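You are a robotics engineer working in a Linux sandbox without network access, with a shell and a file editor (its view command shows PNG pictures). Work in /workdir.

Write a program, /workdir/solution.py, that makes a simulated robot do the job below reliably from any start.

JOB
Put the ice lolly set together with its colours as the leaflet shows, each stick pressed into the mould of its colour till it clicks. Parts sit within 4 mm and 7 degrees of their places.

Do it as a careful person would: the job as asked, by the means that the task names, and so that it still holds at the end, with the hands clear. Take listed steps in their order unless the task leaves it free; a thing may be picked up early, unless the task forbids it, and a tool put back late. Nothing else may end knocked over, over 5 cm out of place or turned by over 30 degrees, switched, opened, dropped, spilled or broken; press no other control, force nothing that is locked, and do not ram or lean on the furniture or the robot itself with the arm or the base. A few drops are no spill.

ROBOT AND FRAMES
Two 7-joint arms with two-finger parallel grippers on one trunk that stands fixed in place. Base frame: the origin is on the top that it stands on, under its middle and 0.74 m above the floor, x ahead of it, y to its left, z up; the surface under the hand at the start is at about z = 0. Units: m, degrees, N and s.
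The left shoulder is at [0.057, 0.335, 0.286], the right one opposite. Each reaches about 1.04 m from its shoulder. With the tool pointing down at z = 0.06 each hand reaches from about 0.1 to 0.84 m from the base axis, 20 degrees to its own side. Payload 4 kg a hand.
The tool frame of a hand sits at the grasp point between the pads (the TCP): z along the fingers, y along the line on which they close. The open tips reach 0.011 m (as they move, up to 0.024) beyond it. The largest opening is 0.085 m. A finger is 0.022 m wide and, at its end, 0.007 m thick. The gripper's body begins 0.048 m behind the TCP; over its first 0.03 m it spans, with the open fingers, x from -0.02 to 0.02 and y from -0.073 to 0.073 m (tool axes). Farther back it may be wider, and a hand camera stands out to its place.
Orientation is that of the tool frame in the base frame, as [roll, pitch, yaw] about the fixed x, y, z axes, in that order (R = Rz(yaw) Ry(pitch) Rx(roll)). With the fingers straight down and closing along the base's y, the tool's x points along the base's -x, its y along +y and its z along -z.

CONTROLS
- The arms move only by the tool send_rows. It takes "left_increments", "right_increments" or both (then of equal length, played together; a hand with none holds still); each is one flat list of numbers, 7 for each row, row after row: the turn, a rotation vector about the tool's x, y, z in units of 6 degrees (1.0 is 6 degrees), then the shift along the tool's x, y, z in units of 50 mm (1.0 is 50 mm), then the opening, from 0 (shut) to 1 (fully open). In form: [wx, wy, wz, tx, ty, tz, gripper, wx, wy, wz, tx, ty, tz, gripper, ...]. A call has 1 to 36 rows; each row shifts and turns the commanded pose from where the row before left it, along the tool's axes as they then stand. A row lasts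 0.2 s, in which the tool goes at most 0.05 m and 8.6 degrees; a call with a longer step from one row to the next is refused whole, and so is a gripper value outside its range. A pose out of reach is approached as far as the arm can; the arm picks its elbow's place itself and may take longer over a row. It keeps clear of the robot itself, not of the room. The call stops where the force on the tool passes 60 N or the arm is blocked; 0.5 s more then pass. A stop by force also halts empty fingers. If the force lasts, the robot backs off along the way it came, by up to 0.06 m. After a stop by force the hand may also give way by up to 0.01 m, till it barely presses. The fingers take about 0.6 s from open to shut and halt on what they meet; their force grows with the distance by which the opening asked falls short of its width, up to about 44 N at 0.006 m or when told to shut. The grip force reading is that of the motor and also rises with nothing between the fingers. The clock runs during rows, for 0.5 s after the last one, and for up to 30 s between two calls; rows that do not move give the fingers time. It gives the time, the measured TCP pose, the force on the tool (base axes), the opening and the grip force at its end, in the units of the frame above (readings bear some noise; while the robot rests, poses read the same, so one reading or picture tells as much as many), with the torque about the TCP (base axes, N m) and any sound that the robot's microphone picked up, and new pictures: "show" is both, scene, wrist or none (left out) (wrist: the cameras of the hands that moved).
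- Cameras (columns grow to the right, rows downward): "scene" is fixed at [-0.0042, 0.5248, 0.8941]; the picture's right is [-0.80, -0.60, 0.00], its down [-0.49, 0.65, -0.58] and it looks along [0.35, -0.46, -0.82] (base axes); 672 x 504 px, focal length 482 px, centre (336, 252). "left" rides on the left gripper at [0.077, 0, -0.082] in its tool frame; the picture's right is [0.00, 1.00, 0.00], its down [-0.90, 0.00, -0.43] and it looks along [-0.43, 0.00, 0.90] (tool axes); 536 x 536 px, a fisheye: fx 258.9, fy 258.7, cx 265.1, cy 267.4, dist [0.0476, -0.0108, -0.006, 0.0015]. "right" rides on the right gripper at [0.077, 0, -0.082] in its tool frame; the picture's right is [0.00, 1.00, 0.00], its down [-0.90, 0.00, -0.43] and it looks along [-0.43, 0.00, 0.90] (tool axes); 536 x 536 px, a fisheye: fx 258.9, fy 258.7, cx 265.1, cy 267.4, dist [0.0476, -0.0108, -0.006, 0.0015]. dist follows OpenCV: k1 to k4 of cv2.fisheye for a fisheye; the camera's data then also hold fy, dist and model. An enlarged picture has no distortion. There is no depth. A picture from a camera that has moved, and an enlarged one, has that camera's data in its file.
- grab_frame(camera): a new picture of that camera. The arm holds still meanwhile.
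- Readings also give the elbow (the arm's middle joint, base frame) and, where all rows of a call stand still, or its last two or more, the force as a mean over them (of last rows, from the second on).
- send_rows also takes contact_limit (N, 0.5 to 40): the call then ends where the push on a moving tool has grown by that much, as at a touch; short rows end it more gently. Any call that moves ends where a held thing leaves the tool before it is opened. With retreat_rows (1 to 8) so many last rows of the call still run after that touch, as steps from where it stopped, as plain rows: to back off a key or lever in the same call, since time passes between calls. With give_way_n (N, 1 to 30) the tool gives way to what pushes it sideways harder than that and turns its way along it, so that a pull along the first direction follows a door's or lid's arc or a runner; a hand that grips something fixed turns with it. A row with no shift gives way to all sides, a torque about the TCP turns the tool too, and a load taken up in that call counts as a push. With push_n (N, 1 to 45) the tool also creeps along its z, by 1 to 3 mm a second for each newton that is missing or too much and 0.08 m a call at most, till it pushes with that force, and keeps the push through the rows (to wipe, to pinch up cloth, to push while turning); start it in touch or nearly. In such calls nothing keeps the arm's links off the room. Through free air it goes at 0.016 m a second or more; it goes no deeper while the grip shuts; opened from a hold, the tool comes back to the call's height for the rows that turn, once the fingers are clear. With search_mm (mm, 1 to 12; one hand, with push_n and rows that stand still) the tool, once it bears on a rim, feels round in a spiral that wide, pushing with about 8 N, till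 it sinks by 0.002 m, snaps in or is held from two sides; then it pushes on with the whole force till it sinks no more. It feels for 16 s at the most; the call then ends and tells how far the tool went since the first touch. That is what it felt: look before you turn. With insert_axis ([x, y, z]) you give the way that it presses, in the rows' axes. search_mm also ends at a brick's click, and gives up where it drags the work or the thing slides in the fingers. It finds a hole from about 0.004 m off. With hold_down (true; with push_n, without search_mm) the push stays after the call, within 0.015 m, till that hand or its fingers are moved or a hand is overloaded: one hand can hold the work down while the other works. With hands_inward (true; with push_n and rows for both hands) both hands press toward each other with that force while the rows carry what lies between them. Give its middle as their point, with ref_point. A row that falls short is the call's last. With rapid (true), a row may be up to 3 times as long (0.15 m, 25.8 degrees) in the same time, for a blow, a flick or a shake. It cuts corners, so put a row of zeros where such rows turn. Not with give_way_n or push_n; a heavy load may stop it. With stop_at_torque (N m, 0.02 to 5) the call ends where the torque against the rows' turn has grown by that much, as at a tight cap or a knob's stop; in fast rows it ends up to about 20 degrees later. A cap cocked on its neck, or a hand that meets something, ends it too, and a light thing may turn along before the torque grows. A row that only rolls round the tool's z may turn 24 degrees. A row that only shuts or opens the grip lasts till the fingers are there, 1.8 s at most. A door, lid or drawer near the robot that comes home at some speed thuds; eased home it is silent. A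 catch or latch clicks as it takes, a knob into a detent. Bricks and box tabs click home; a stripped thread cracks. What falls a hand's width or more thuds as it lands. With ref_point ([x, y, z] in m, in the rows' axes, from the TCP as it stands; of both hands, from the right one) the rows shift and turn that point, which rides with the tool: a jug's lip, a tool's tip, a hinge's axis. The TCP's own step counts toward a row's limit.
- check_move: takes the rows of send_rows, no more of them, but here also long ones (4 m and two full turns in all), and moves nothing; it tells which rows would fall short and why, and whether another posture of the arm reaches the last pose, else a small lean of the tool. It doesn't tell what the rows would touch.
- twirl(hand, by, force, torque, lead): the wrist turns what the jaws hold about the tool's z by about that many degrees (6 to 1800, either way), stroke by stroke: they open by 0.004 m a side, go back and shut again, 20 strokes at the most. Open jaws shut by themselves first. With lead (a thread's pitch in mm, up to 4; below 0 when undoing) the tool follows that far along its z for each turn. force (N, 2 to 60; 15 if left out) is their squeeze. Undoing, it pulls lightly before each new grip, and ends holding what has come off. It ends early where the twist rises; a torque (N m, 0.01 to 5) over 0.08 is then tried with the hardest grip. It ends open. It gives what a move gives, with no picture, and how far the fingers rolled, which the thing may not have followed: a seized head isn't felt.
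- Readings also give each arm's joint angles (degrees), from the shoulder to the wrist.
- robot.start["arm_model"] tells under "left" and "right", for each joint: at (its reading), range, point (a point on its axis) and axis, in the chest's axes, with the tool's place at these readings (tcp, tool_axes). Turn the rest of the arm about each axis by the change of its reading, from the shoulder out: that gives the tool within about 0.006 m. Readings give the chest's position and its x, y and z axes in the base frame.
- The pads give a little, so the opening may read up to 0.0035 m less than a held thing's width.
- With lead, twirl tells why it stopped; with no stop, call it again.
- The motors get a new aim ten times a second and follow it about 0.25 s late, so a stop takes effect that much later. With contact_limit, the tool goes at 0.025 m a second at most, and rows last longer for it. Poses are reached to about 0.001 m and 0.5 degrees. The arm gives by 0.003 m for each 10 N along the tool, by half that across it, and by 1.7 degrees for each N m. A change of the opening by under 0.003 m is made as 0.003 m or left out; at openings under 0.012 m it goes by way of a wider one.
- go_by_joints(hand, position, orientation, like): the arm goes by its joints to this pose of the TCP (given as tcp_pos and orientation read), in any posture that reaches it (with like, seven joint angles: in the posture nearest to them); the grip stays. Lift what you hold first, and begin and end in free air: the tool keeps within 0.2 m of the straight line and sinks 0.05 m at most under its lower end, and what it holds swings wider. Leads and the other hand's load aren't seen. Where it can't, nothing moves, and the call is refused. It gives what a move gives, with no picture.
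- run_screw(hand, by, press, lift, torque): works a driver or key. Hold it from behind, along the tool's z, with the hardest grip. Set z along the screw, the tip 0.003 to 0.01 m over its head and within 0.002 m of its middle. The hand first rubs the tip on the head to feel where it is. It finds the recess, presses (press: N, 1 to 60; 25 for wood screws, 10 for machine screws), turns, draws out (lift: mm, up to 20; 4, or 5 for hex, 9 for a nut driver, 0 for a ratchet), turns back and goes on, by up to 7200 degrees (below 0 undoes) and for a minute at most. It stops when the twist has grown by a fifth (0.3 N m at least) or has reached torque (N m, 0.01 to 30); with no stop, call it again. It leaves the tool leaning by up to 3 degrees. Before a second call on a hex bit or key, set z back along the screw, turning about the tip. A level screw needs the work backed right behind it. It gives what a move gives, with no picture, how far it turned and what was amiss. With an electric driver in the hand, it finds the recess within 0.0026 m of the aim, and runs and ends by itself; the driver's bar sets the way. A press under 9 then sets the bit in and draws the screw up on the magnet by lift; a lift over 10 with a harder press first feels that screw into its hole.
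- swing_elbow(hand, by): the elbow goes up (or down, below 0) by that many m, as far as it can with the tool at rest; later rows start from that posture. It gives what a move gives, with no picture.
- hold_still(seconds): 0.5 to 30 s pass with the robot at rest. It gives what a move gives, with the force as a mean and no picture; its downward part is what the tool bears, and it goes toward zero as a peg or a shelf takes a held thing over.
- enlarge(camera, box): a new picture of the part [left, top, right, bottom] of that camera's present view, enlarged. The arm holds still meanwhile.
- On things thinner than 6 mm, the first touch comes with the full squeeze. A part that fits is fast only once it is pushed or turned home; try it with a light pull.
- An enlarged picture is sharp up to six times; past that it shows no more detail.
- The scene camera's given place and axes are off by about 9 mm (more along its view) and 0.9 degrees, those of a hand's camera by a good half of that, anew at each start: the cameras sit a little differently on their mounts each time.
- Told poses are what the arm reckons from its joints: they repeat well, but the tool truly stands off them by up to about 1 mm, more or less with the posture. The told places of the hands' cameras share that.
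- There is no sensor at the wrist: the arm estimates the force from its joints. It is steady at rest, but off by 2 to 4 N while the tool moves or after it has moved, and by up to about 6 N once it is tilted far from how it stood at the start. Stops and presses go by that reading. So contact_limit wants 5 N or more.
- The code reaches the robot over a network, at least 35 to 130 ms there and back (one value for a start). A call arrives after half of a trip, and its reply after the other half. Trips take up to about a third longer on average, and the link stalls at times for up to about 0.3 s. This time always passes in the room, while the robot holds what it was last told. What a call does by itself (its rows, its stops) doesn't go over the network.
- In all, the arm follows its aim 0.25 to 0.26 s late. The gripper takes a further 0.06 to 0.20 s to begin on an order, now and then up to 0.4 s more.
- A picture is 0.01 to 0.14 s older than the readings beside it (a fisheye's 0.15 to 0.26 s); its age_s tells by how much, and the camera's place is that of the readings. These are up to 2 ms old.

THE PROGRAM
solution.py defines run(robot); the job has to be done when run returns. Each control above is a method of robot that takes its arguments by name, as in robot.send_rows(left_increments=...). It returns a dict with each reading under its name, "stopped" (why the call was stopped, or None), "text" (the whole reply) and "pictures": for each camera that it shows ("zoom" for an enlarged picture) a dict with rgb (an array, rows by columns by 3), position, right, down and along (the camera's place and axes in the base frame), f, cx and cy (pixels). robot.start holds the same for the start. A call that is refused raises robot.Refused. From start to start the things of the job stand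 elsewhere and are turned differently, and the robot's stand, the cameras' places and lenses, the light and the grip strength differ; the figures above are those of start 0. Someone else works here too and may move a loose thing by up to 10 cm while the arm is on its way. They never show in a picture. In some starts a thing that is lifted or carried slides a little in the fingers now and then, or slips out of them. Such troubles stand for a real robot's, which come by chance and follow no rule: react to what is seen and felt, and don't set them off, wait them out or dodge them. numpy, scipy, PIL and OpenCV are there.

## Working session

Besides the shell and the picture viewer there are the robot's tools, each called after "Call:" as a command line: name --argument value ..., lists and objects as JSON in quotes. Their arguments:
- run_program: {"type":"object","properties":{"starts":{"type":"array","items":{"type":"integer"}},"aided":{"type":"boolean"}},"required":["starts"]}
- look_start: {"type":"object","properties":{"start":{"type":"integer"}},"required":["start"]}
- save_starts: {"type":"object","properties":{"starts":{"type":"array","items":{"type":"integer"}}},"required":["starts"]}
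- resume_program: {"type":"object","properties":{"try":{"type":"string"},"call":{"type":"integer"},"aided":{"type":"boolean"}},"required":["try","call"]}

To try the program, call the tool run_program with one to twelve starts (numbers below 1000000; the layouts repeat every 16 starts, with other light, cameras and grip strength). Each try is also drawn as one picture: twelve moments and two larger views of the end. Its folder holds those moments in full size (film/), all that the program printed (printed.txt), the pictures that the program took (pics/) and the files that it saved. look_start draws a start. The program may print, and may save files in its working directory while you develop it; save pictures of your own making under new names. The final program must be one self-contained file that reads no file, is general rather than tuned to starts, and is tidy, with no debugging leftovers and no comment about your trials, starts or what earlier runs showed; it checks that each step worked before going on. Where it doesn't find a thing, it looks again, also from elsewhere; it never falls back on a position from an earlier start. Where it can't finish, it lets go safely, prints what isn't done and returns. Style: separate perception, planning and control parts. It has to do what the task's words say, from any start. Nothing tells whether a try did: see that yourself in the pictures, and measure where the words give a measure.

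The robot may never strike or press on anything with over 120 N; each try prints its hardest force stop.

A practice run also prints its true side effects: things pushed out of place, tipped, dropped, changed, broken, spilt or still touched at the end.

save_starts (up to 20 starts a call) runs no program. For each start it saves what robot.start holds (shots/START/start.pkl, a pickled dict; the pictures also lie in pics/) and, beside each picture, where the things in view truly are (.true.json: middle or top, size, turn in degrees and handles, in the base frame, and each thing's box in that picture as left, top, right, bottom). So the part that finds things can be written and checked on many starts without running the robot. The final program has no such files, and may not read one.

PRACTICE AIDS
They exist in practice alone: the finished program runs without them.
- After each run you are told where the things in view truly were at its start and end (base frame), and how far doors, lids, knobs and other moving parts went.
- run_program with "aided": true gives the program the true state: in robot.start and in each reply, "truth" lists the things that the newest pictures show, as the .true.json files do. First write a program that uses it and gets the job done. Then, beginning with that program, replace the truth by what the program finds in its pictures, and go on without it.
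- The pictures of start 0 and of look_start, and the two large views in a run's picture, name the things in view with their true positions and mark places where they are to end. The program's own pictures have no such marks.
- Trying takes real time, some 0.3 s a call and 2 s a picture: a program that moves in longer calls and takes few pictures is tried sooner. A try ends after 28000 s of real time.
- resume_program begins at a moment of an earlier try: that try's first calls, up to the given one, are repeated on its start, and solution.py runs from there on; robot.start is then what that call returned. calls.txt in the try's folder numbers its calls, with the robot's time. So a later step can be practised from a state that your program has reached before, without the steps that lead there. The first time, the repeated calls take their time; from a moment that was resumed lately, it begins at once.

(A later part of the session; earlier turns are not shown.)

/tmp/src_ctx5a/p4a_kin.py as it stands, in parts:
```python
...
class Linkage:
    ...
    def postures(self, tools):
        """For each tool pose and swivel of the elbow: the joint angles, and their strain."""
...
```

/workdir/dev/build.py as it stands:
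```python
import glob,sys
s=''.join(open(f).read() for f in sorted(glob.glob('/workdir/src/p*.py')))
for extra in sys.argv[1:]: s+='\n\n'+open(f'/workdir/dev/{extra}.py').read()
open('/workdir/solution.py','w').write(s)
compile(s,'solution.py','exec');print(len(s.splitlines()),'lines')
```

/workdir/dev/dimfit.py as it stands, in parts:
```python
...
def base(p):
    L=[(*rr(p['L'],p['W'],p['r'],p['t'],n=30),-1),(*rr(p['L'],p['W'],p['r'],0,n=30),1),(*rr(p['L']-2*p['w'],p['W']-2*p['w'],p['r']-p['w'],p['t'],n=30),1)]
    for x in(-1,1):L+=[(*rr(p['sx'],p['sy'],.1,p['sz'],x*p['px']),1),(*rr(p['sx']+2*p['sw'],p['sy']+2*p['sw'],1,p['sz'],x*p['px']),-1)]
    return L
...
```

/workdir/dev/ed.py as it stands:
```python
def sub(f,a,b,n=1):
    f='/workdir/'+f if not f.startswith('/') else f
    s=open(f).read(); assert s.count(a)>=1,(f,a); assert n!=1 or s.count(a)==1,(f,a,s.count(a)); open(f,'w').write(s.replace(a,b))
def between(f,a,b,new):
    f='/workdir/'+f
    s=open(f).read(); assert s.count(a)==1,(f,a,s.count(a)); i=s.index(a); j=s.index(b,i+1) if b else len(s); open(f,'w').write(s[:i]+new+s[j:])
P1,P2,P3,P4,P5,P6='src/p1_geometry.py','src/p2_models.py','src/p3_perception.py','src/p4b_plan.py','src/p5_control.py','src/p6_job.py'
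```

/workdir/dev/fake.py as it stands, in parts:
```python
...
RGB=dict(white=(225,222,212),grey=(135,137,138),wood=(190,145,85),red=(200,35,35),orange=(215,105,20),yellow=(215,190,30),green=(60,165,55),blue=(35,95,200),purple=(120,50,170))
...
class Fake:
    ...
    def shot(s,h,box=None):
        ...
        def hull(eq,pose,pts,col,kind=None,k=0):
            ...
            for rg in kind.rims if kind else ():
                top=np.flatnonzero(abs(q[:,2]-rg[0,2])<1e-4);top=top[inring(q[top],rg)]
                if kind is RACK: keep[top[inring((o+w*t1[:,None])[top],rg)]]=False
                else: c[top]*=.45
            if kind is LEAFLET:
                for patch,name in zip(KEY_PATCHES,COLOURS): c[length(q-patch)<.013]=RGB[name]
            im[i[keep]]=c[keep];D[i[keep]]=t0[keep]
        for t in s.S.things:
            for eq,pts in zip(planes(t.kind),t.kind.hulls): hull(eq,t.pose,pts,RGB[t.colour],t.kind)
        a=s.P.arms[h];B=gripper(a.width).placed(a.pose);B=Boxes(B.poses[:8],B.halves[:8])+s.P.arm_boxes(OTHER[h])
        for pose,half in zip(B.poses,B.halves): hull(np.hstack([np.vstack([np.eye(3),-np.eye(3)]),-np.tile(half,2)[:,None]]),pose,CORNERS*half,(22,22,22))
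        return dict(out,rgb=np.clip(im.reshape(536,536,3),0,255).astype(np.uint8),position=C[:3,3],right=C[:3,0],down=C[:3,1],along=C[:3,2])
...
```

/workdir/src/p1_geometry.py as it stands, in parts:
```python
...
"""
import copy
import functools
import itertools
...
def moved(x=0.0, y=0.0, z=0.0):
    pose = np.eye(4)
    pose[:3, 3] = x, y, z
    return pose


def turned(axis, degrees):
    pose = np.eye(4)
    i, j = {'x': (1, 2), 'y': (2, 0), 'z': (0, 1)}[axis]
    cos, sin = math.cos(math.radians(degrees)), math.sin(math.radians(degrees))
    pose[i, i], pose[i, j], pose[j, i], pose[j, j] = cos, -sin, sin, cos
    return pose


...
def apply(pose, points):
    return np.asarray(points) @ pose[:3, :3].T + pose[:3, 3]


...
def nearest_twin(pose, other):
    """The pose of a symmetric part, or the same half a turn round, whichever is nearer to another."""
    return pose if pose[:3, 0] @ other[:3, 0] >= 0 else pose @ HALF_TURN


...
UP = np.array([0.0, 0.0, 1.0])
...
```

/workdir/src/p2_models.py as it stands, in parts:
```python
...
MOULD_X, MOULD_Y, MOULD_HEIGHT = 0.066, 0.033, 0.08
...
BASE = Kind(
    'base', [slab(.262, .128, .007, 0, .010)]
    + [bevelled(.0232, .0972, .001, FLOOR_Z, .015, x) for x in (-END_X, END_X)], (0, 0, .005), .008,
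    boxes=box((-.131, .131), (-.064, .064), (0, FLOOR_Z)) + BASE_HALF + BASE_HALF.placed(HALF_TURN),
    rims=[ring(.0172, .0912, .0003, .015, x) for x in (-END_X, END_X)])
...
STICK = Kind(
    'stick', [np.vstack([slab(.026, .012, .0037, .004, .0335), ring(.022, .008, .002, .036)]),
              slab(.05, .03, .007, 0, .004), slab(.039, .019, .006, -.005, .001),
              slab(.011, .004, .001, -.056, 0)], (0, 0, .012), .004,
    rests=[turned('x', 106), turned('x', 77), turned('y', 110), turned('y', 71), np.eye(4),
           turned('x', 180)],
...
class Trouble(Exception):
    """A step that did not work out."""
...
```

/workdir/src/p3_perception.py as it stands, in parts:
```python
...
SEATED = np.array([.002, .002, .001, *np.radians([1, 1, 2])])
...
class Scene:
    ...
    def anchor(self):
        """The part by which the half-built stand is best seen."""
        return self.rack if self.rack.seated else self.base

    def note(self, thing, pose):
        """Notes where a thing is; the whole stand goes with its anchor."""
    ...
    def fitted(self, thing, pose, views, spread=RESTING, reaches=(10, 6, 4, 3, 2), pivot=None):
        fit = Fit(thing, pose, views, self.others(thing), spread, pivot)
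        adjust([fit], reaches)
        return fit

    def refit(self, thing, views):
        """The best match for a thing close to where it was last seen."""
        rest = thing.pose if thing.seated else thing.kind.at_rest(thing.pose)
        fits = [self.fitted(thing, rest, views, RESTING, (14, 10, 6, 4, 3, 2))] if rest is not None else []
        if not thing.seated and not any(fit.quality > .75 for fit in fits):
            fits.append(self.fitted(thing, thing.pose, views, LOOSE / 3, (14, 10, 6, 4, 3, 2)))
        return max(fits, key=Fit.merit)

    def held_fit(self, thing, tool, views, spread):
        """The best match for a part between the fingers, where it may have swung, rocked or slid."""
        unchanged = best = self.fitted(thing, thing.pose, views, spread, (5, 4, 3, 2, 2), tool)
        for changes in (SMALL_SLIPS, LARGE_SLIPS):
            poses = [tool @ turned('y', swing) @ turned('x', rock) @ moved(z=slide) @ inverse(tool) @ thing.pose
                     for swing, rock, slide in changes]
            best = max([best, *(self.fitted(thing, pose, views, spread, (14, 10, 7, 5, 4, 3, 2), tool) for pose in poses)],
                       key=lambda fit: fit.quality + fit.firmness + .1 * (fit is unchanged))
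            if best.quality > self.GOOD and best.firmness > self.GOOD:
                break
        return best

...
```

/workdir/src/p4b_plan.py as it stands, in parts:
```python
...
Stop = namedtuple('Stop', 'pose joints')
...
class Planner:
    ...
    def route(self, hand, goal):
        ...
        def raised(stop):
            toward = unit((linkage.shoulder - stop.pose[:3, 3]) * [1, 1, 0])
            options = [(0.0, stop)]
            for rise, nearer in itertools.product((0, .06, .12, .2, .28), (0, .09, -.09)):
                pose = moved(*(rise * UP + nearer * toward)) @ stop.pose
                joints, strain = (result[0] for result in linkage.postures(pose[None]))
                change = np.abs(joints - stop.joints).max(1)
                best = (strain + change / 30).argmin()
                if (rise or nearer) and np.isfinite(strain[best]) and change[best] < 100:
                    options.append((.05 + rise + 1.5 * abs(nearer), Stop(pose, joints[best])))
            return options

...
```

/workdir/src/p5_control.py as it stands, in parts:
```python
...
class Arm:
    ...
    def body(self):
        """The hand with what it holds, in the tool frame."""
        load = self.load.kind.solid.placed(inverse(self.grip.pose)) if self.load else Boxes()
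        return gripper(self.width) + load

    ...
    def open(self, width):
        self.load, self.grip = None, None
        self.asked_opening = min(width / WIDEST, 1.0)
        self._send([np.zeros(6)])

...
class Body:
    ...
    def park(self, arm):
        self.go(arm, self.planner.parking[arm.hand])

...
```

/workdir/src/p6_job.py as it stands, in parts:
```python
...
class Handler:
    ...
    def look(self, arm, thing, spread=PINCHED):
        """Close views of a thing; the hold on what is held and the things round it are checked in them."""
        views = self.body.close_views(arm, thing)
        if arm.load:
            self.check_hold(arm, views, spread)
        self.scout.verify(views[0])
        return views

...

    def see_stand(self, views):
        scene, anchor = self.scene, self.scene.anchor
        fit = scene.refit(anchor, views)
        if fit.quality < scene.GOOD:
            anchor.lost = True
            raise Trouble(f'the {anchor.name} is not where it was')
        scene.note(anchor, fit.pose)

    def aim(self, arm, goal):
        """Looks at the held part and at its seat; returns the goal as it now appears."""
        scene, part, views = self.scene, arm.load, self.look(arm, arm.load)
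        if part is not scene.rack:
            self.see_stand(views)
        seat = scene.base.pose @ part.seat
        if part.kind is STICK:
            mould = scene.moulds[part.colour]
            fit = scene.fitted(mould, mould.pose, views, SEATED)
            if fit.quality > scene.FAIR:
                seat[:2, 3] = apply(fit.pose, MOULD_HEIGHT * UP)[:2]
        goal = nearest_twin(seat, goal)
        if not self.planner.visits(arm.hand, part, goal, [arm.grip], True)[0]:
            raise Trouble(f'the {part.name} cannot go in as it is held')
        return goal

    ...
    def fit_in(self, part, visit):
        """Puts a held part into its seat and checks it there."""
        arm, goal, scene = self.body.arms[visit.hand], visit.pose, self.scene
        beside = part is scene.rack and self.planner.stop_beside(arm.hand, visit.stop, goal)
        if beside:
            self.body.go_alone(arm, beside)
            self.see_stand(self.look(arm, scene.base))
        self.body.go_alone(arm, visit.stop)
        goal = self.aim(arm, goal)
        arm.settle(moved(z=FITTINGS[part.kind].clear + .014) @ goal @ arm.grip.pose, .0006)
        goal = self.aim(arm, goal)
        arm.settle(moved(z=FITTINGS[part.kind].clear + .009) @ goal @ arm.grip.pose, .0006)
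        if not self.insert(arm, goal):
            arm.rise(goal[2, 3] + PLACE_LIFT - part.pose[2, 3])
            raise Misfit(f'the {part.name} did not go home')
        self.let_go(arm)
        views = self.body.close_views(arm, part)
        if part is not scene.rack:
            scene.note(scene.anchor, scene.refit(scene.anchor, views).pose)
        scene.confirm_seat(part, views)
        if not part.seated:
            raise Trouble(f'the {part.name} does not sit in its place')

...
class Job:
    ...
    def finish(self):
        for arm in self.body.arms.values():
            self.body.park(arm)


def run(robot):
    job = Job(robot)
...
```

```bash
cd /workdir; cat > /tmp/e1.py <<'E'
exec(open('/workdir/dev/ed.py').read())
sub(P4,"""            for rise, nearer in itertools.product((0, .06, .12, .2, .28), (0, .09, -.09)):
                pose = moved(*(rise * UP + nearer * toward)) @ stop.pose
                joints, strain = (result[0] for result in linkage.postures(pose[None]))
                change = np.abs(joints - stop.joints).max(1)
                best = (strain + change / 30).argmin()
                if (rise or nearer) and np.isfinite(strain[best]) and change[best] < 100:
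                    options.append((.05 + rise + 1.5 * abs(nearer), Stop(pose, joints[best])))
""","""            forward = (moved(*linkage.shoulder) @ turned('z', -.6 * linkage.senses[0] * stop.joints[0])
                       @ moved(*-linkage.shoulder))
            for rise, nearer, swung in itertools.product((0, .06, .12, .2, .28), (0, .09, -.09), (0, 1)):
                pose = (forward if swung else np.eye(4)) @ moved(*(rise * UP + nearer * toward)) @ stop.pose
                joints, strain = (result[0] for result in linkage.postures(pose[None]))
                change = np.abs(joints - stop.joints).max(1)
                best = (strain + change / 30).argmin()
                if (rise or nearer or swung) and np.isfinite(strain[best]) and change[best] < 100:
                    options.append((.05 + rise + 1.5 * abs(nearer) + swung, Stop(pose, joints[best])))
""")
sub(P6,"""        for arm in self.body.arms.values():
            self.body.park(arm)

""","""        for arm in self.body.arms.values():
            with contextlib.suppress(Trouble):
                self.body.park(arm)

""")
sub(P1,"import copy\n","import contextlib\nimport copy\n")
sub('/workdir/dev/fake.py',"hull(eq,t.pose,pts,RGB[t.colour],t.kind)","hull(eq,t.pose,pts,np.multiply(RGB[t.colour],.85 if t.kind is BASE else 1),t.kind)")
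E
python /tmp/e1.py; python dev/build.py dbg; export OMP_NUM_THREADS=1; (timeout 560 python dev/fake.py 0 > /tmp/o0 2>&1 &) ; timeout 560 python dev/fake.py 2 > /tmp/o2 2>&1; sleep 5; tail -n 8 /tmp/o0 /tmp/o2 | cut -c1-250
```

```text
1946 lines
==> /tmp/o0 <==

==> /tmp/o2 <==
Trying again: the rack is not where it was.
Trying again: the rack is not where it was.
Trying again: the rack is not where it was.
Trying again: the rack is not where it was.
Trying again: the rack is not where it was.
Giving up: the green stick keeps going wrong.
Not done: green stick, purple stick.
lay 2 sim 1029 real 243 off: ['green stick', 'purple stick']
```

```bash
cd /workdir; sleep 20; tail -n 5 /tmp/o0; cut -c1-170 /tmp/fake0/log.txt | tail -12; grep -B3 "rack is not" /tmp/fake2/log.txt | cut -c1-170 | head -24
```

```text
 1014    #747 send r {'contact_limit': 6.0} [309.8 206.  113.3] F [0. 0. 0.] w12.0 
 1017    #748 send r {'contact_limit': 25} [309.8 206.   93.3] F [0. 0. 0.] w12.0 
 1019    #749 send r {'contact_limit': 38} [309.8 206.   88.1] F [0. 0. 0.] w12.0 touch
 1023    #752 send r {'contact_limit': 6.0} [308.4 206.3 113.3] F [0. 0. 0.] w12.0 
 1026    #753 send r {'contact_limit': 25} [308.4 206.3  93.3] F [0. 0. 0.] w12.0 
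 1028    #754 send r {'contact_limit': 38} [308.4 206.3  88.1] F [0. 0. 0.] w12.0 touch
 1032    #757 send r {'contact_limit': 6.0} [308.4 206.3 113.3] F [0. 0. 0.] w12.0 
 1034    #758 send r {'contact_limit': 25} [308.4 206.3  93.3] F [0. 0. 0.] w12.0 
 1037    #759 send r {'contact_limit': 38} [308.4 206.3  88.1] F [0. 0. 0.] w12.0 touch
 1038   inserted False [ 0.  0. 12.]
 1041 PRINT Trying again: the green stick did not go home.
 1041 PLAN #761 green stick ('0.8', None, None, 'right p0 lean0 pen0') 0.2s
  570    seated green mould v185 q0.82 f0.95 n122 (277.5 85.7 5.4|-0.1 -0.1 -90.2) shift [-0.3 -0.2  0.4 -0.1  0.1 -0.2 -0.1] 
  573    held green stick v187 q0.84 f1.00 n106 (277.6 85.8 155.0|0.0 0.0 90.0) shift [ 0.  0. -0.  0. -0. -0.  0.] 0.7s
  573    refit rack v187 q0.47 f0.32 n187 (310.8 30.0 50.7|-0.0 -0.0 -90.0) shift [-0.1 10.  -0.  -0.   0.  -0.   0. ] 
  573 PRINT Trying again: the rack is not where it was.
--
  607    seated green mould v193 q0.83 f0.97 n124 (277.5 85.6 5.2|-0.0 -0.0 -90.1) shift [-0.3 -0.3  0.2 -0.   0.  -0.  -0.1] 
  609    held green stick v195 q0.84 f1.00 n106 (277.6 85.7 155.0|-0.0 0.0 90.0) shift [ 0.  0. -0. -0. -0. -0.  0.] 0.7s
  609    refit rack v195 q0.47 f0.38 n187 (310.8 29.9 50.7|-0.0 -0.0 -89.9) shift [-0.1  9.9 -0.  -0.   0.   0.1  0.1] 
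  609 PRINT Trying again: the rack is not where it was.
--
  641    seated green mould v201 q0.83 f0.96 n125 (277.5 85.9 5.0|-0.1 0.2 -90.1) shift [-0.3 -0.4  0.   0.2  0.1 -0.1 -0.1] 
  644    held green stick v203 q0.84 f1.00 n106 (277.6 85.6 155.0|-0.0 -0.0 90.0) shift [-0.  0. -0. -0.  0. -0.  0.] 0.6s
  644    refit rack v203 q0.47 f0.37 n187 (310.8 29.8 50.7|-0.0 -0.0 -89.9) shift [-0.1  9.8 -0.  -0.   0.   0.1  0.1] 
  644 PRINT Trying again: the rack is not where it was.
--
  675    seated green mould v209 q0.82 f0.96 n124 (277.5 85.8 5.1|-0.1 0.1 -90.2) shift [-0.3 -0.4  0.1  0.1  0.1 -0.1 -0.1] 
  678    held green stick v211 q0.84 f1.00 n106 (277.6 85.6 155.0|0.0 -0.0 90.0) shift [ 0.  0. -0.  0.  0. -0.  0.] 0.7s
  678    refit rack v211 q0.47 f0.37 n187 (310.8 29.9 50.6|0.0 0.0 -89.9) shift [-0.1  9.9 -0.1  0.  -0.   0.1  0. ] 
  678 PRINT Trying again: the rack is not where it was.
--
  710    seated green mould v217 q0.83 f0.96 n124 (277.5 85.7 5.1|-0.1 0.1 -90.2) shift [-0.3 -0.4  0.1  0.1  0.1 -0.1 -0.1] 
  713    held green stick v219 q0.84 f1.00 n106 (277.6 85.6 155.0|-0.0 0.0 90.0) shift [ 0.  0. -0. -0. -0. -0.  0.] 0.7s
  713    refit rack v219 q0.47 f0.32 n187 (310.8 29.9 50.6|0.0 0.0 -89.9) shift [-0.1  9.9 -0.1  0.  -0.   0.1  0. ] 
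  713 PRINT Trying again: the rack is not where it was.
```

```bash
cd /workdir; cat > /tmp/e2.py <<'E'
exec(open('/workdir/dev/ed.py').read())
between(P6,"    def see_stand(self, views):","        goal = nearest_twin(seat, goal)",'''    def see_stand(self, views):
        if not self.scene.follow_stand(views):
            self.scene.anchor.lost = True
            raise Trouble(f'the {self.scene.anchor.name} is not where it was')

    def see_seat(self, part, views):
        """Where a part belongs, by the stand or by its own mould."""
        scene = self.scene
        if part.kind is STICK:
            mould = scene.moulds[part.colour]
            fit = scene.fitted(mould, mould.pose, views, SEATED)
            if fit.quality > scene.GOOD:
                return moved(*(apply(fit.pose, MOULD_HEIGHT * UP) - apply(mould.pose, MOULD_HEIGHT * UP))[:2]) @ (
                    scene.base.pose @ part.seat)
        if part is not scene.rack:
            self.see_stand(views)
        return scene.base.pose @ part.seat

    def aim(self, arm, goal):
        """Looks at the held part and at its seat; returns the goal as it now appears."""
        part = arm.load
        seat = self.see_seat(part, self.look(arm, part))
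''')
sub(P6,"""            scene.note(scene.anchor, scene.refit(scene.anchor, views).pose)
""","""            scene.follow_stand(views)
""")
sub(P3,"""    def held_fit(self""","""    def follow_stand(self, views):
        \"\"\"Notes where the stand is, if the views show it plainly near its last place; says whether they do.\"\"\"
        fit = self.refit(self.anchor, views)
        plain = fit.quality > self.GOOD and fit.firmness > self.FAIR
        if plain:
            self.note(self.anchor, fit.pose)
        return plain

    def held_fit(self""")
E
python /tmp/e2.py; grep -n "def between" -A6 dev/ed.py; grep -n "seat = self.see_seat" -A6 src/p6_job.py; grep -h "refit rack\|refit base" runs/015_*/log.txt | awk '{print $6}' | sort | head -12 | xargs; grep -n "green mould" /tmp/fake0/log.txt | cut -c1-150 | head -20
```

```text
4:def between(f,a,b,new):
5-    f='/workdir/'+f
6-    s=open(f).read(); assert s.count(a)==1,(f,a,s.count(a)); i=s.index(a); j=s.index(b,i+1) if b else len(s); open(f,'w').write(s[:i]+new+s[j:])
7-P1,P2,P3,P4,P5,P6='src/p1_geometry.py','src/p2_models.py','src/p3_perception.py','src/p4b_plan.py','src/p5_control.py','src/p6_job.py'
222:        seat = self.see_seat(part, self.look(arm, part))
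223-        goal = nearest_twin(seat, goal)
224-        if not self.planner.visits(arm.hand, part, goal, [arm.grip], True)[0]:
225-            raise Trouble(f'the {part.name} cannot go in as it is held')
226-        return goal
227-
228-    @staticmethod
f0.37 f0.43 f0.51 f0.73 f0.76 f0.76 f0.78 f0.79 f0.80 f0.81 f0.81 f0.81
12:   54    best green mould v12 q0.91 f0.94 n451 (537.3 265.0 -0.3|-0.0 -0.0 -167.2) shift [ 1.3  1.  -0.3  0.   0.  13.9 -0. ] 0.8s
127:  262 PLAN #201 green mould ('1.4', 'left p0 lean0 pen0', None, 'left p0 lean0 pen0') 0.1s
128:  264    refit green mould v81 q0.94 f1.00 n310 (537.1 265.2 -0.1|0.0 -0.0 -167.0) shift [-0.2  0.2 -0.1 -0.   0.   0.1  0. ] 
129:  266    refit green mould v83 q0.97 f1.00 n655 (537.0 265.2 -0.2|0.0 -0.0 -167.0) shift [-0.  -0.  -0.2 -0.   0.   0.   0. ] 
131:  272 PLAN #212 green mould ('1.3', None, None, 'left p0 lean0 pen0') 0.1s
132:  276    held green mould v85 q0.94 f0.99 n330 (306.0 197.5 125.0|0.0 -0.0 -105.0) shift [-0.  -0.2  0.  -0.  -0.  -0.   0. ] 0.9s
134:  279    held green mould v87 q0.94 f1.00 n330 (305.8 197.3 70.0|0.0 0.0 -104.9) shift [ 0.  0. -0. -0.  0. -0.  0.] 0.8s
140:  286    seated green mould v89 q0.93 f1.00 n279 (305.8 197.2 5.3|0.0 -0.1 -105.0) shift [ 1.3 -0.5  0.3 -0.1  0.  -0.  -0. ] 
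141:  286    seated green mould v89 q0.93 f1.00 n279 (305.8 197.2 5.3|0.0 -0.1 -105.0) shift [ 1.3 -0.5  0.3 -0.1  0.  -0.  -0. ] 
266:  564    seated green mould v185 q0.83 f0.97 n123 (305.9 197.3 5.1|-0.2 0.2 -105.0) shift [-0.1 -0.2  0.1  0.2  0.1  0.1 -0.1] 
269:  566    seated green mould v187 q0.55 f0.82 n131 (308.2 206.0 5.3|-0.1 -0.2 -104.9) shift [ 0.9 -0.7  0.3 -0.2  0.2 -0.3 -0. ] 
309:  674    seated green mould v195 q0.82 f0.95 n129 (306.0 197.1 5.2|-0.0 0.0 -104.9) shift [-0.1 -0.2  0.2  0.   0.   0.1 -0.1] 
312:  677    seated green mould v197 q0.55 f0.84 n129 (308.2 206.0 5.2|-0.1 -0.2 -104.8) shift [ 0.9 -0.8  0.2 -0.1  0.1 -0.3 -0. ] 
372:  851    seated green mould v227 q0.82 f0.97 n122 (305.9 197.1 5.3|-0.1 -0.1 -104.8) shift [-0.1 -0.2  0.3 -0.   0.1  0.2 -0.1] 
375:  853    seated green mould v229 q0.56 f0.84 n132 (308.2 206.0 5.3|-0.1 -0.2 -104.8) shift [ 0.9 -0.7  0.3 -0.2  0.2 -0.3 -0. ] 
415:  961    seated green mould v237 q0.83 f0.96 n127 (305.9 197.5 5.0|-0.2 0.3 -104.9) shift [-0.2 -0.2  0.   0.4  0.1  0.2 -0.1] 
418:  964    seated green mould v239 q0.55 f0.83 n130 (308.2 206.0 5.2|-0.1 -0.2 -104.8) shift [ 0.8 -0.7  0.2 -0.2  0.1 -0.2 -0. ] 
```

```bash
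cd /workdir; cat > /tmp/e2.py <<'E'
exec(open('/workdir/dev/ed.py').read())
between(P6,"    def see_seat(self, part, views):","    def aim(self",'''    def see_seat(self, part, views):
        """Where a part belongs, by the stand or by its own mould."""
        scene = self.scene
        mouth = part.kind is STICK and scene.mouth(part.colour, views, scene.SURE)
        if not mouth and part is not scene.rack:
            self.see_stand(views)
            mouth = part.kind is STICK and scene.mouth(part.colour, views, scene.FAIR)
        seat = scene.base.pose @ part.seat
        if mouth:
            seat[:2, 3] = mouth
        return seat

''')
sub(P3,"""    def held_fit(self""","""    def mouth(self, colour, views, least):
        \"\"\"The x and y of a seated mould's opening, if the views show it well enough; else None.\"\"\"
        fit = self.fitted(self.moulds[colour], self.moulds[colour].pose, views, SEATED)
        return tuple(apply(fit.pose, MOULD_HEIGHT * UP)[:2]) if fit.quality > least else None

    def held_fit(self""")
E
python /tmp/e2.py; python dev/build.py dbg; export OMP_NUM_THREADS=1; (timeout 500 python dev/fake.py 0 > /tmp/o0 2>&1 &) ; timeout 500 python dev/fake.py 2 > /tmp/o2 2>&1; sleep 15; tail -n 8 /tmp/o0 /tmp/o2 | cut -c1-250
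```

```text
1961 lines
==> /tmp/o0 <==
The set is put together.
lay 0 sim 633 real 289 off: []

==> /tmp/o2 <==
The set is put together.
lay 2 sim 624 real 278 off: []
```

Call:
run_program --starts '[0,2,3,8,11,14]'

```text
start 0: the program ran to its end; ended at 872 s after 642 calls; force stops 0; side effects: ly stick orange is still touched; picture: runs/017_start0/film.png
truly, at the start (base frame, m): lolly stand base middle [0.321, 0.125, 0.008], turned -105.0 degrees; stand end middle [0.471, 0.056, 0.028], turned -3.0 degrees; stand end middle [0.471, 0.185, 0.028], turned 16.0 degrees; mould rack middle [0.32, -0.218, 0.014], turned -92.0 degrees; red lolly mould middle [0.274, 0.368, 0.04], turned -70.0 degrees; orange lolly mould middle [0.383, 0.509, 0.04], turned 22.0 degrees; yellow lolly mould middle [0.289, 0.492, 0.04], turned -119.0 degrees; green lolly mould middle [0.537, 0.265, 0.04], turned -167.0 degrees; blue lolly mould middle [0.467, 0.476, 0.04], turned -29.0 degrees; purple lolly mould middle [0.402, 0.385, 0.04], turned -117.0 degrees; red lolly stick middle [0.585, 0.101, 0.018], turned -147.0 degrees; orange lolly stick middle [0.205, -0.151, 0.018], turned -54.0 degrees; yellow lolly stick middle [0.443, -0.35, 0.018], turned -126.0 degrees; green lolly stick middle [0.504, -0.05, 0.018], turned -124.0 degrees; blue lolly stick middle [0.594, -0.303, 0.018], turned -159.0 degrees; purple lolly stick middle [0.591, -0.151, 0.018], turned 67.0 degrees
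truly, at the end (base frame, m): lolly stand base middle [0.323, 0.128, 0.008], turned -105.0 degrees; stand end middle [0.294, 0.02, 0.033], turned 75.0 degrees; stand end middle [0.351, 0.237, 0.033], turned 75.0 degrees; mould rack middle [0.323, 0.129, 0.065], turned -105.0 degrees; red lolly mould middle [0.373, 0.184, 0.045], turned -105.0 degrees; orange lolly mould middle [0.209, -0.59, 0.329], turned -60.0 degrees; yellow lolly mould middle [0.339, 0.056, 0.045], turned 75.0 degrees; green lolly mould middle [0.309, 0.2, 0.045], turned -105.0 degrees; blue lolly mould middle [0.292, 0.136, 0.045], turned -105.0 degrees; purple lolly mould middle [0.275, 0.073, 0.045], turned -105.0 degrees; red lolly stick middle [0.585, 0.101, 0.018], turned -147.0 degrees; orange lolly stick middle [0.21, -0.59, 0.359], turned -60.0 degrees; yellow lolly stick middle [0.443, -0.35, 0.018], turned -126.0 degrees; green lolly stick middle [0.504, -0.05, 0.018], turned -124.0 degrees; blue lolly stick middle [0.594, -0.303, 0.018], turned -159.0 degrees; purple lolly stick middle [0.591, -0.151, 0.018], turned 67.0 degrees
Trying again: the orange stick did not go home.
Trying again: the right arm does not get where it should.
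Trying again: the right arm does not get where it should.
Trying again: the right arm does not get where it should.
Trying again: the right arm does not get where it should.
Trying again: the right arm does not get where it should.
Trying again: the right arm does not get where it should.
Trying again: the right arm does not get where it should.
Trying again: the right arm does not get where it should.
Trying again: the right arm does not get where it should.
Trying again: the right arm does not get where it should.
Trying again: the right arm does not get where it should.
Trying again: the right arm does not get where it should.
Trying again: the right arm does not get where it should.
Giving up: the orange stick keeps going wrong.
Not done: red stick, orange stick, yellow stick, green stick, blue stick, purple stick.

start 2: the program ran to its end; ended at 1263 s after 566 calls; force stops 0; side effects: ly stick orange is still touched; picture: runs/017_start2/film.png
truly, at the start (base frame, m): lolly stand base middle [0.311, 0.02, 0.008], turned -90.0 degrees; stand end middle [0.339, 0.327, 0.028], turned 132.0 degrees; stand end middle [0.537, 0.043, 0.028], turned 52.0 degrees; mould rack middle [0.254, -0.257, 0.014], turned 18.0 degrees; red lolly mould middle [0.156, 0.092, 0.04], turned 117.0 degrees; orange lolly mould middle [0.424, 0.367, 0.04], turned -5.0 degrees; yellow lolly mould middle [0.462, 0.091, 0.04], turned 99.0 degrees; green lolly mould middle [0.556, 0.15, 0.04], turned 142.0 degrees; blue lolly mould middle [0.59, -0.068, 0.04], turned -89.0 degrees; purple lolly mould middle [0.453, 0.313, 0.04], turned 81.0 degrees; red lolly stick middle [0.571, -0.278, 0.018], turned 130.0 degrees; orange lolly stick middle [0.593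, -0.385, 0.018], turned -41.0 degrees; yellow lolly stick middle [0.58, -0.163, 0.018], turned -166.0 degrees; green lolly stick middle [0.437, -0.06, 0.018], turned -139.0 degrees; blue lolly stick middle [0.394, -0.407, 0.018], turned 124.0 degrees; purple lolly stick middle [0.441, -0.255, 0.052], turned -90.0 degrees
truly, at the end (base frame, m): lolly stand base middle [0.312, 0.019, 0.008], turned -90.0 degrees; stand end middle [0.31, 0.131, 0.033], turned 90.0 degrees; stand end middle [0.312, -0.093, 0.033], turned 91.0 degrees; mould rack middle [0.31, 0.019, 0.065], turned -90.0 degrees; red lolly mould middle [0.344, 0.086, 0.045], turned 90.0 degrees; orange lolly mould middle [0.503, 0.089, 0.113], turned -2.0 degrees; yellow lolly mould middle [0.344, -0.047, 0.045], turned 90.0 degrees; green lolly mould middle [0.278, 0.085, 0.045], turned 90.0 degrees; blue lolly mould middle [0.278, 0.019, 0.045], turned -90.0 degrees; purple lolly mould middle [0.279, -0.047, 0.045], turned 90.0 degrees; red lolly stick middle [0.571, -0.278, 0.018], turned 130.0 degrees; orange lolly stick middle [0.504, 0.118, 0.124], turned 178.0 degrees; yellow lolly stick middle [0.58, -0.163, 0.018], turned -166.0 degrees; green lolly stick middle [0.437, -0.06, 0.018], turned -139.0 degrees; blue lolly stick middle [0.394, -0.407, 0.018], turned 124.0 degrees; purple lolly stick middle [0.441, -0.255, 0.052], turned -90.0 degrees
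Trying again: the orange stick did not go home.
Trying again: the orange stick did not go home.
Trying again: it is unclear how the orange stick sits in the left hand.
Trying again: the left arm refuses a way: it found no way there; nothing moved.
Trying again: it is unclear how the orange stick sits in the left hand.
Trying again: the left arm refuses a way: it found no way there; nothing moved.
Trying again: the left arm refuses a way: it found no way there; nothing moved.
Trying again: the left arm refuses a way: it found no way there; nothing moved.
Trying again: the left arm refuses a way: it found no way there; nothing moved.
Trying again: the left arm refuses a way: it found no way there; nothing moved.
Trying again: the left arm refuses a way: it found no way there; nothing moved.
Trying again: the left arm refuses a way: it found no way there; nothing moved.
Trying again: the left arm refuses a way: it found no way there; nothing moved.
Trying again: the left arm refuses a way: it found no way there; nothing moved.
Trying again: the left arm refuses a way: it found no way there; nothing moved.
Trying again: the left arm refuses a way: it found no way there; nothing moved.
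Giving up: the orange stick keeps going wrong.
Not done: red stick, orange stick, yellow stick, green stick, blue stick, purple stick.

start 3: the program ran to its end; ended at 1138 s after 509 calls; force stops 0; side effects: ly stick orange is still touched; picture: runs/017_start3/film.png
truly, at the start (base frame, m): lolly stand base middle [0.319, 0.091, 0.008], turned -85.0 degrees; stand end middle [0.468, 0.206, 0.028], turned 122.0 degrees; stand end middle [0.47, 0.092, 0.028], turned 148.0 degrees; mould rack middle [0.266, -0.225, 0.014], turned 72.0 degrees; red lolly mould middle [0.249, 0.349, 0.04], turned -112.0 degrees; orange lolly mould middle [0.461, 0.354, 0.04], turned 180.0 degrees; yellow lolly mould middle [0.473, -0.006, 0.04], turned -30.0 degrees; green lolly mould middle [0.528, 0.394, 0.04], turned 22.0 degrees; blue lolly mould middle [0.367, 0.305, 0.04], turned -3.0 degrees; purple lolly mould middle [0.399, 0.42, 0.04], turned 45.0 degrees; red lolly stick middle [0.418, -0.374, 0.018], turned -166.0 degrees; orange lolly stick middle [0.57, -0.085, 0.018], turned 174.0 degrees; yellow lolly stick middle [0.701, -0.214, 0.018], turned -90.0 degrees; green lolly stick middle [0.571, -0.227, 0.018], turned -20.0 degrees; blue lolly stick middle [0.531, -0.34, 0.018], turned 78.0 degrees; purple lolly stick middle [0.573, 0.151, 0.018], turned -151.0 degrees
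truly, at the end (base frame, m): lolly stand base middle [0.319, 0.09, 0.008], turned -85.0 degrees; stand end middle [0.308, 0.202, 0.033], turned 95.0 degrees; stand end middle [0.329, -0.021, 0.033], turned 95.0 degrees; mould rack middle [0.318, 0.091, 0.065], turned 95.0 degrees; red lolly mould middle [0.344, 0.16, 0.045], turned -85.0 degrees; orange lolly mould middle [0.208, 0.586, 0.332], turned -120.0 degrees; yellow lolly mould middle [0.356, 0.029, 0.045], turned -85.0 degrees; green lolly mould middle [0.278, 0.154, 0.045], turned -85.0 degrees; blue lolly mould middle [0.284, 0.088, 0.045], turned -85.0 degrees; purple lolly mould middle [0.29, 0.023, 0.045], turned -85.0 degrees; red lolly stick middle [0.418, -0.374, 0.018], turned -166.0 degrees; orange lolly stick middle [0.208, 0.587, 0.362], turned -120.0 degrees; yellow lolly stick middle [0.701, -0.214, 0.018], turned -90.0 degrees; green lolly stick middle [0.571, -0.227, 0.018], turned -20.0 degrees; blue lolly stick middle [0.531, -0.34, 0.018], turned 78.0 degrees; purple lolly stick middle [0.573, 0.151, 0.018], turned -151.0 degrees
Trying again: the orange stick did not go home.
Trying again: the left arm does not get where it should.
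Trying again: the orange stick cannot go in as it is held.
Trying again: the left arm refuses a way: it found no way there; nothing moved.
Trying again: the left arm refuses a way: it found no way there; nothing moved.
Trying again: the left arm refuses a way: it found no way there; nothing moved.
Trying again: the left arm refuses a way: it found no way there; nothing moved.
Trying again: the left arm refuses a way: it found no way there; nothing moved.
Trying again: the left arm refuses a way: it found no way there; nothing moved.
Trying again: the left arm refuses a way: it found no way there; nothing moved.
Trying again: the left arm refuses a way: it found no way there; nothing moved.
Trying again: the left arm refuses a way: it found no way there; nothing moved.
Trying again: the left arm refuses a way: it found no way there; nothing moved.
Trying again: the left arm refuses a way: it found no way there; nothing moved.
Trying again: the left arm refuses a way: it found no way there; nothing moved.
Trying again: the left arm refuses a way: it found no way there; nothing moved.
Trying again: the left arm refuses a way: it found no way there; nothing moved.
Giving up: the orange stick keeps going wrong.
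Not done: red stick, orange stick, yellow stick, green stick, blue stick, purple stick.

start 8: the program ran to its end; ended at 1124 s after 474 calls; force stops 0; side effects: ly stick orange is still touched; picture: runs/017_start8/film.png
truly, at the start (base frame, m): lolly stand base middle [0.278, -0.23, 0.008], turned -176.0 degrees; stand end middle [0.345, -0.058, 0.028], turned 4.0 degrees; stand end middle [0.336, -0.366, 0.028], turned 154.0 degrees; mould rack middle [0.238, -0.574, 0.014], turned -8.0 degrees; red lolly mould middle [0.521, -0.025, 0.04], turned -167.0 degrees; orange lolly mould middle [0.265, -0.062, 0.04], turned -149.0 degrees; yellow lolly mould middle [0.58, 0.118, 0.04], turned 61.0 degrees; green lolly mould middle [0.455, 0.137, 0.04], turned -25.0 degrees; blue lolly mould middle [0.497, -0.097, 0.04], turned 106.0 degrees; purple lolly mould middle [0.334, 0.081, 0.04], turned -6.0 degrees; red lolly stick middle [0.551, -0.673, 0.016], turned 48.0 degrees; orange lolly stick middle [0.651, -0.578, 0.018], turned -168.0 degrees; yellow lolly stick middle [0.587, -0.319, 0.018], turned -41.0 degrees; green lolly stick middle [0.491, -0.231, 0.018], turned 18.0 degrees; blue lolly stick middle [0.578, -0.456, 0.018], turned -103.0 degrees; purple lolly stick middle [0.472, -0.356, 0.018], turned -92.0 degrees
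truly, at the end (base frame, m): lolly stand base middle [0.278, -0.23, 0.008], turned -176.0 degrees; stand end middle [0.389, -0.223, 0.033], turned -176.0 degrees; stand end middle [0.166, -0.236, 0.033], turned -176.0 degrees; mould rack middle [0.277, -0.229, 0.065], turned 4.0 degrees; red lolly mould middle [0.345, -0.259, 0.045], turned -176.0 degrees; orange lolly mould middle [0.209, 0.589, 0.331], turned 59.0 degrees; yellow lolly mould middle [0.214, -0.267, 0.045], turned 3.0 degrees; green lolly mould middle [0.342, -0.193, 0.045], turned 4.0 degrees; blue lolly mould middle [0.275, -0.197, 0.045], turned 4.0 degrees; purple lolly mould middle [0.209, -0.2, 0.045], turned 4.0 degrees; red lolly stick middle [0.551, -0.673, 0.016], turned 48.0 degrees; orange lolly stick middle [0.209, 0.589, 0.361], turned -120.0 degrees; yellow lolly stick middle [0.587, -0.319, 0.018], turned -41.0 degrees; green lolly stick middle [0.491, -0.231, 0.018], turned 18.0 degrees; blue lolly stick middle [0.578, -0.456, 0.018], turned -103.0 degrees; purple lolly stick middle [0.472, -0.356, 0.018], turned -92.0 degrees
Trying again: the orange stick did not go home.
Trying again: the orange stick cannot go in as it is held.
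Trying again: the left arm refuses a way: it found no way there; nothing moved.
Trying again: the left arm refuses a way: it found no way there; nothing moved.
Trying again: the left arm refuses a way: it found no way there; nothing moved.
Trying again: the left arm refuses a way: it found no way there; nothing moved.
Trying again: the left arm refuses a way: it found no way there; nothing moved.
Trying again: the left arm refuses a way: it found no way there; nothing moved.
Trying again: the left arm refuses a way: it found no way there; nothing moved.
Trying again: the left arm refuses a way: it found no way there; nothing moved.
Trying again: the left arm refuses a way: it found no way there; nothing moved.
Trying again: the left arm refuses a way: it found no way there; nothing moved.
Trying again: the left arm refuses a way: it found no way there; nothing moved.
Trying again: the left arm refuses a way: it found no way there; nothing moved.
Trying again: the left arm refuses a way: it found no way there; nothing moved.
Trying again: the left arm refuses a way: it found no way there; nothing moved.
Giving up: the orange stick keeps going wrong.
Not done: red stick, orange stick, yellow stick, green stick, blue stick, purple stick.

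start 11: the program ran to its end; ended at 655 s after 400 calls; force stops 0; side effects: ly stick orange is still touched; picture: runs/017_start11/film.png
truly, at the start (base frame, m): lolly stand base middle [0.22, 0.025, 0.008], turned 3.0 degrees; stand end middle [0.342, 0.362, 0.028], turned 65.0 degrees; stand end middle [0.404, 0.146, 0.028], turned 175.0 degrees; mould rack middle [0.178, -0.189, 0.014], turned -4.0 degrees; red lolly mould middle [0.513, 0.305, 0.04], turned -67.0 degrees; orange lolly mould middle [0.463, 0.411, 0.04], turned -88.0 degrees; yellow lolly mould middle [0.166, 0.133, 0.04], turned 23.0 degrees; green lolly mould middle [0.372, 0.237, 0.04], turned 54.0 degrees; blue lolly mould middle [0.456, 0.297, 0.04], turned -90.0 degrees; purple lolly mould middle [0.482, 0.224, 0.04], turned -58.0 degrees; red lolly stick middle [0.45, -0.082, 0.018], turned 118.0 degrees; orange lolly stick middle [0.579, -0.292, 0.018], turned -42.0 degrees; yellow lolly stick middle [0.528, -0.068, 0.018], turned -6.0 degrees; green lolly stick middle [0.388, -0.067, 0.018], turned 79.0 degrees; blue lolly stick middle [0.524, -0.256, 0.018], turned -172.0 degrees; purple lolly stick middle [0.51, -0.143, 0.018], turned -128.0 degrees
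truly, at the end (base frame, m): lolly stand base middle [0.22, 0.024, 0.008], turned 3.0 degrees; stand end middle [0.109, 0.017, 0.033], turned -177.0 degrees; stand end middle [0.332, 0.031, 0.033], turned -176.0 degrees; mould rack middle [0.221, 0.024, 0.065], turned 4.0 degrees; red lolly mould middle [0.288, -0.004, 0.045], turned -176.0 degrees; orange lolly mould middle [0.224, -0.009, 0.045], turned -177.0 degrees; yellow lolly mould middle [0.158, -0.013, 0.045], turned 5.0 degrees; green lolly mould middle [0.286, 0.061, 0.045], turned 4.0 degrees; blue lolly mould middle [0.219, 0.056, 0.045], turned -176.0 degrees; purple lolly mould middle [0.153, 0.053, 0.045], turned -177.0 degrees; red lolly stick middle [0.45, -0.082, 0.018], turned 118.0 degrees; orange lolly stick middle [0.223, -0.612, 0.379], turned 30.0 degrees; yellow lolly stick middle [0.528, -0.068, 0.018], turned -6.0 degrees; green lolly stick middle [0.388, -0.067, 0.018], turned 79.0 degrees; blue lolly stick middle [0.524, -0.256, 0.018], turned -172.0 degrees; purple lolly stick middle [0.51, -0.143, 0.018], turned -128.0 degrees
Trying again: the rack is not where it was.
Trying again: there is no clear way for the right arm.
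Trying again: there is no clear way for the right arm.
Trying again: there is no clear way for the right arm.
Trying again: there is no clear way for the right arm.
Trying again: there is no clear way for the right arm.
Trying again: there is no clear way for the right arm.
Trying again: there is no clear way for the right arm.
Trying again: there is no clear way for the right arm.
Trying again: there is no clear way for the right arm.
Trying again: there is no clear way for the right arm.
Trying again: there is no clear way for the right arm.
Trying again: there is no clear way for the right arm.
Trying again: there is no clear way for the right arm.
Trying again: there is no clear way for the right arm.
Giving up: the orange stick keeps going wrong.
Not done: red stick, orange stick, yellow stick, green stick, blue stick, purple stick.

start 14: the program ran to its end; ended at 234 s after 99 calls; force stops 0; side effects: none; picture: runs/017_start14/film.png
truly, at the start (base frame, m): lolly stand base middle [0.25, 0.122, 0.008], turned -8.0 degrees; stand end middle [0.284, 0.309, 0.028], turned -99.0 degrees; stand end middle [0.472, 0.181, 0.028], turned 147.0 degrees; mould rack middle [0.227, -0.253, 0.014], turned 79.0 degrees; red lolly mould middle [0.493, 0.31, 0.04], turned 47.0 degrees; orange lolly mould middle [0.199, 0.337, 0.04], turned -66.0 degrees; yellow lolly mould middle [0.383, 0.269, 0.04], turned 135.0 degrees; green lolly mould middle [0.298, 0.391, 0.04], turned 20.0 degrees; blue lolly mould middle [0.558, 0.188, 0.04], turned -93.0 degrees; purple lolly mould middle [0.538, 0.413, 0.04], turned -125.0 degrees; red lolly stick middle [0.573, -0.191, 0.018], turned 35.0 degrees; orange lolly stick middle [0.562, -0.123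, 0.018], turned 14.0 degrees; yellow lolly stick middle [0.37, -0.059, 0.018], turned 105.0 degrees; green lolly stick middle [0.463, -0.355, 0.018], turned 116.0 degrees; blue lolly stick middle [0.556, -0.303, 0.018], turned 1.0 degrees; purple lolly stick middle [0.469, 0.058, 0.018], turned 137.0 degrees
truly, at the end (base frame, m): lolly stand base middle [0.25, 0.122, 0.008], turned -8.0 degrees; stand end middle [0.302, 0.152, 0.018], turned -98.0 degrees; stand end middle [0.361, 0.107, 0.033], turned 172.0 degrees; mould rack middle [0.227, -0.253, 0.014], turned 79.0 degrees; red lolly mould middle [0.493, 0.31, 0.04], turned 47.0 degrees; orange lolly mould middle [0.199, 0.337, 0.04], turned -66.0 degrees; yellow lolly mould middle [0.383, 0.269, 0.04], turned 135.0 degrees; green lolly mould middle [0.298, 0.391, 0.04], turned 20.0 degrees; blue lolly mould middle [0.558, 0.188, 0.04], turned -93.0 degrees; purple lolly mould middle [0.538, 0.413, 0.04], turned -125.0 degrees; red lolly stick middle [0.573, -0.191, 0.018], turned 35.0 degrees; orange lolly stick middle [0.562, -0.123, 0.018], turned 14.0 degrees; yellow lolly stick middle [0.37, -0.059, 0.018], turned 105.0 degrees; purple lolly stick middle [0.469, 0.058, 0.018], turned 137.0 degrees
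Trying again: the second end cannot go in as it is held.
Trying again: the second end slipped out of the right hand.
Trying again: there is no clear way for the right arm.
Trying again: there is no clear way for the right arm.
Trying again: there is no clear way for the right arm.
Trying again: there is no clear way for the right arm.
Trying again: there is no clear way for the right arm.
Trying again: there is no clear way for the right arm.
Trying again: there is no clear way for the right arm.
Trying again: there is no clear way for the right arm.
Trying again: there is no clear way for the right arm.
Trying again: there is no clear way for the right arm.
Trying again: there is no clear way for the right arm.
Trying again: there is no clear way for the right arm.
Giving up: the second end keeps going wrong.
Not done: rack, red mould, orange mould, yellow mould, green mould, blue mould, purple mould, red stick, orange stick, yellow stick, green stick, blue stick, purple stick, second end.
```

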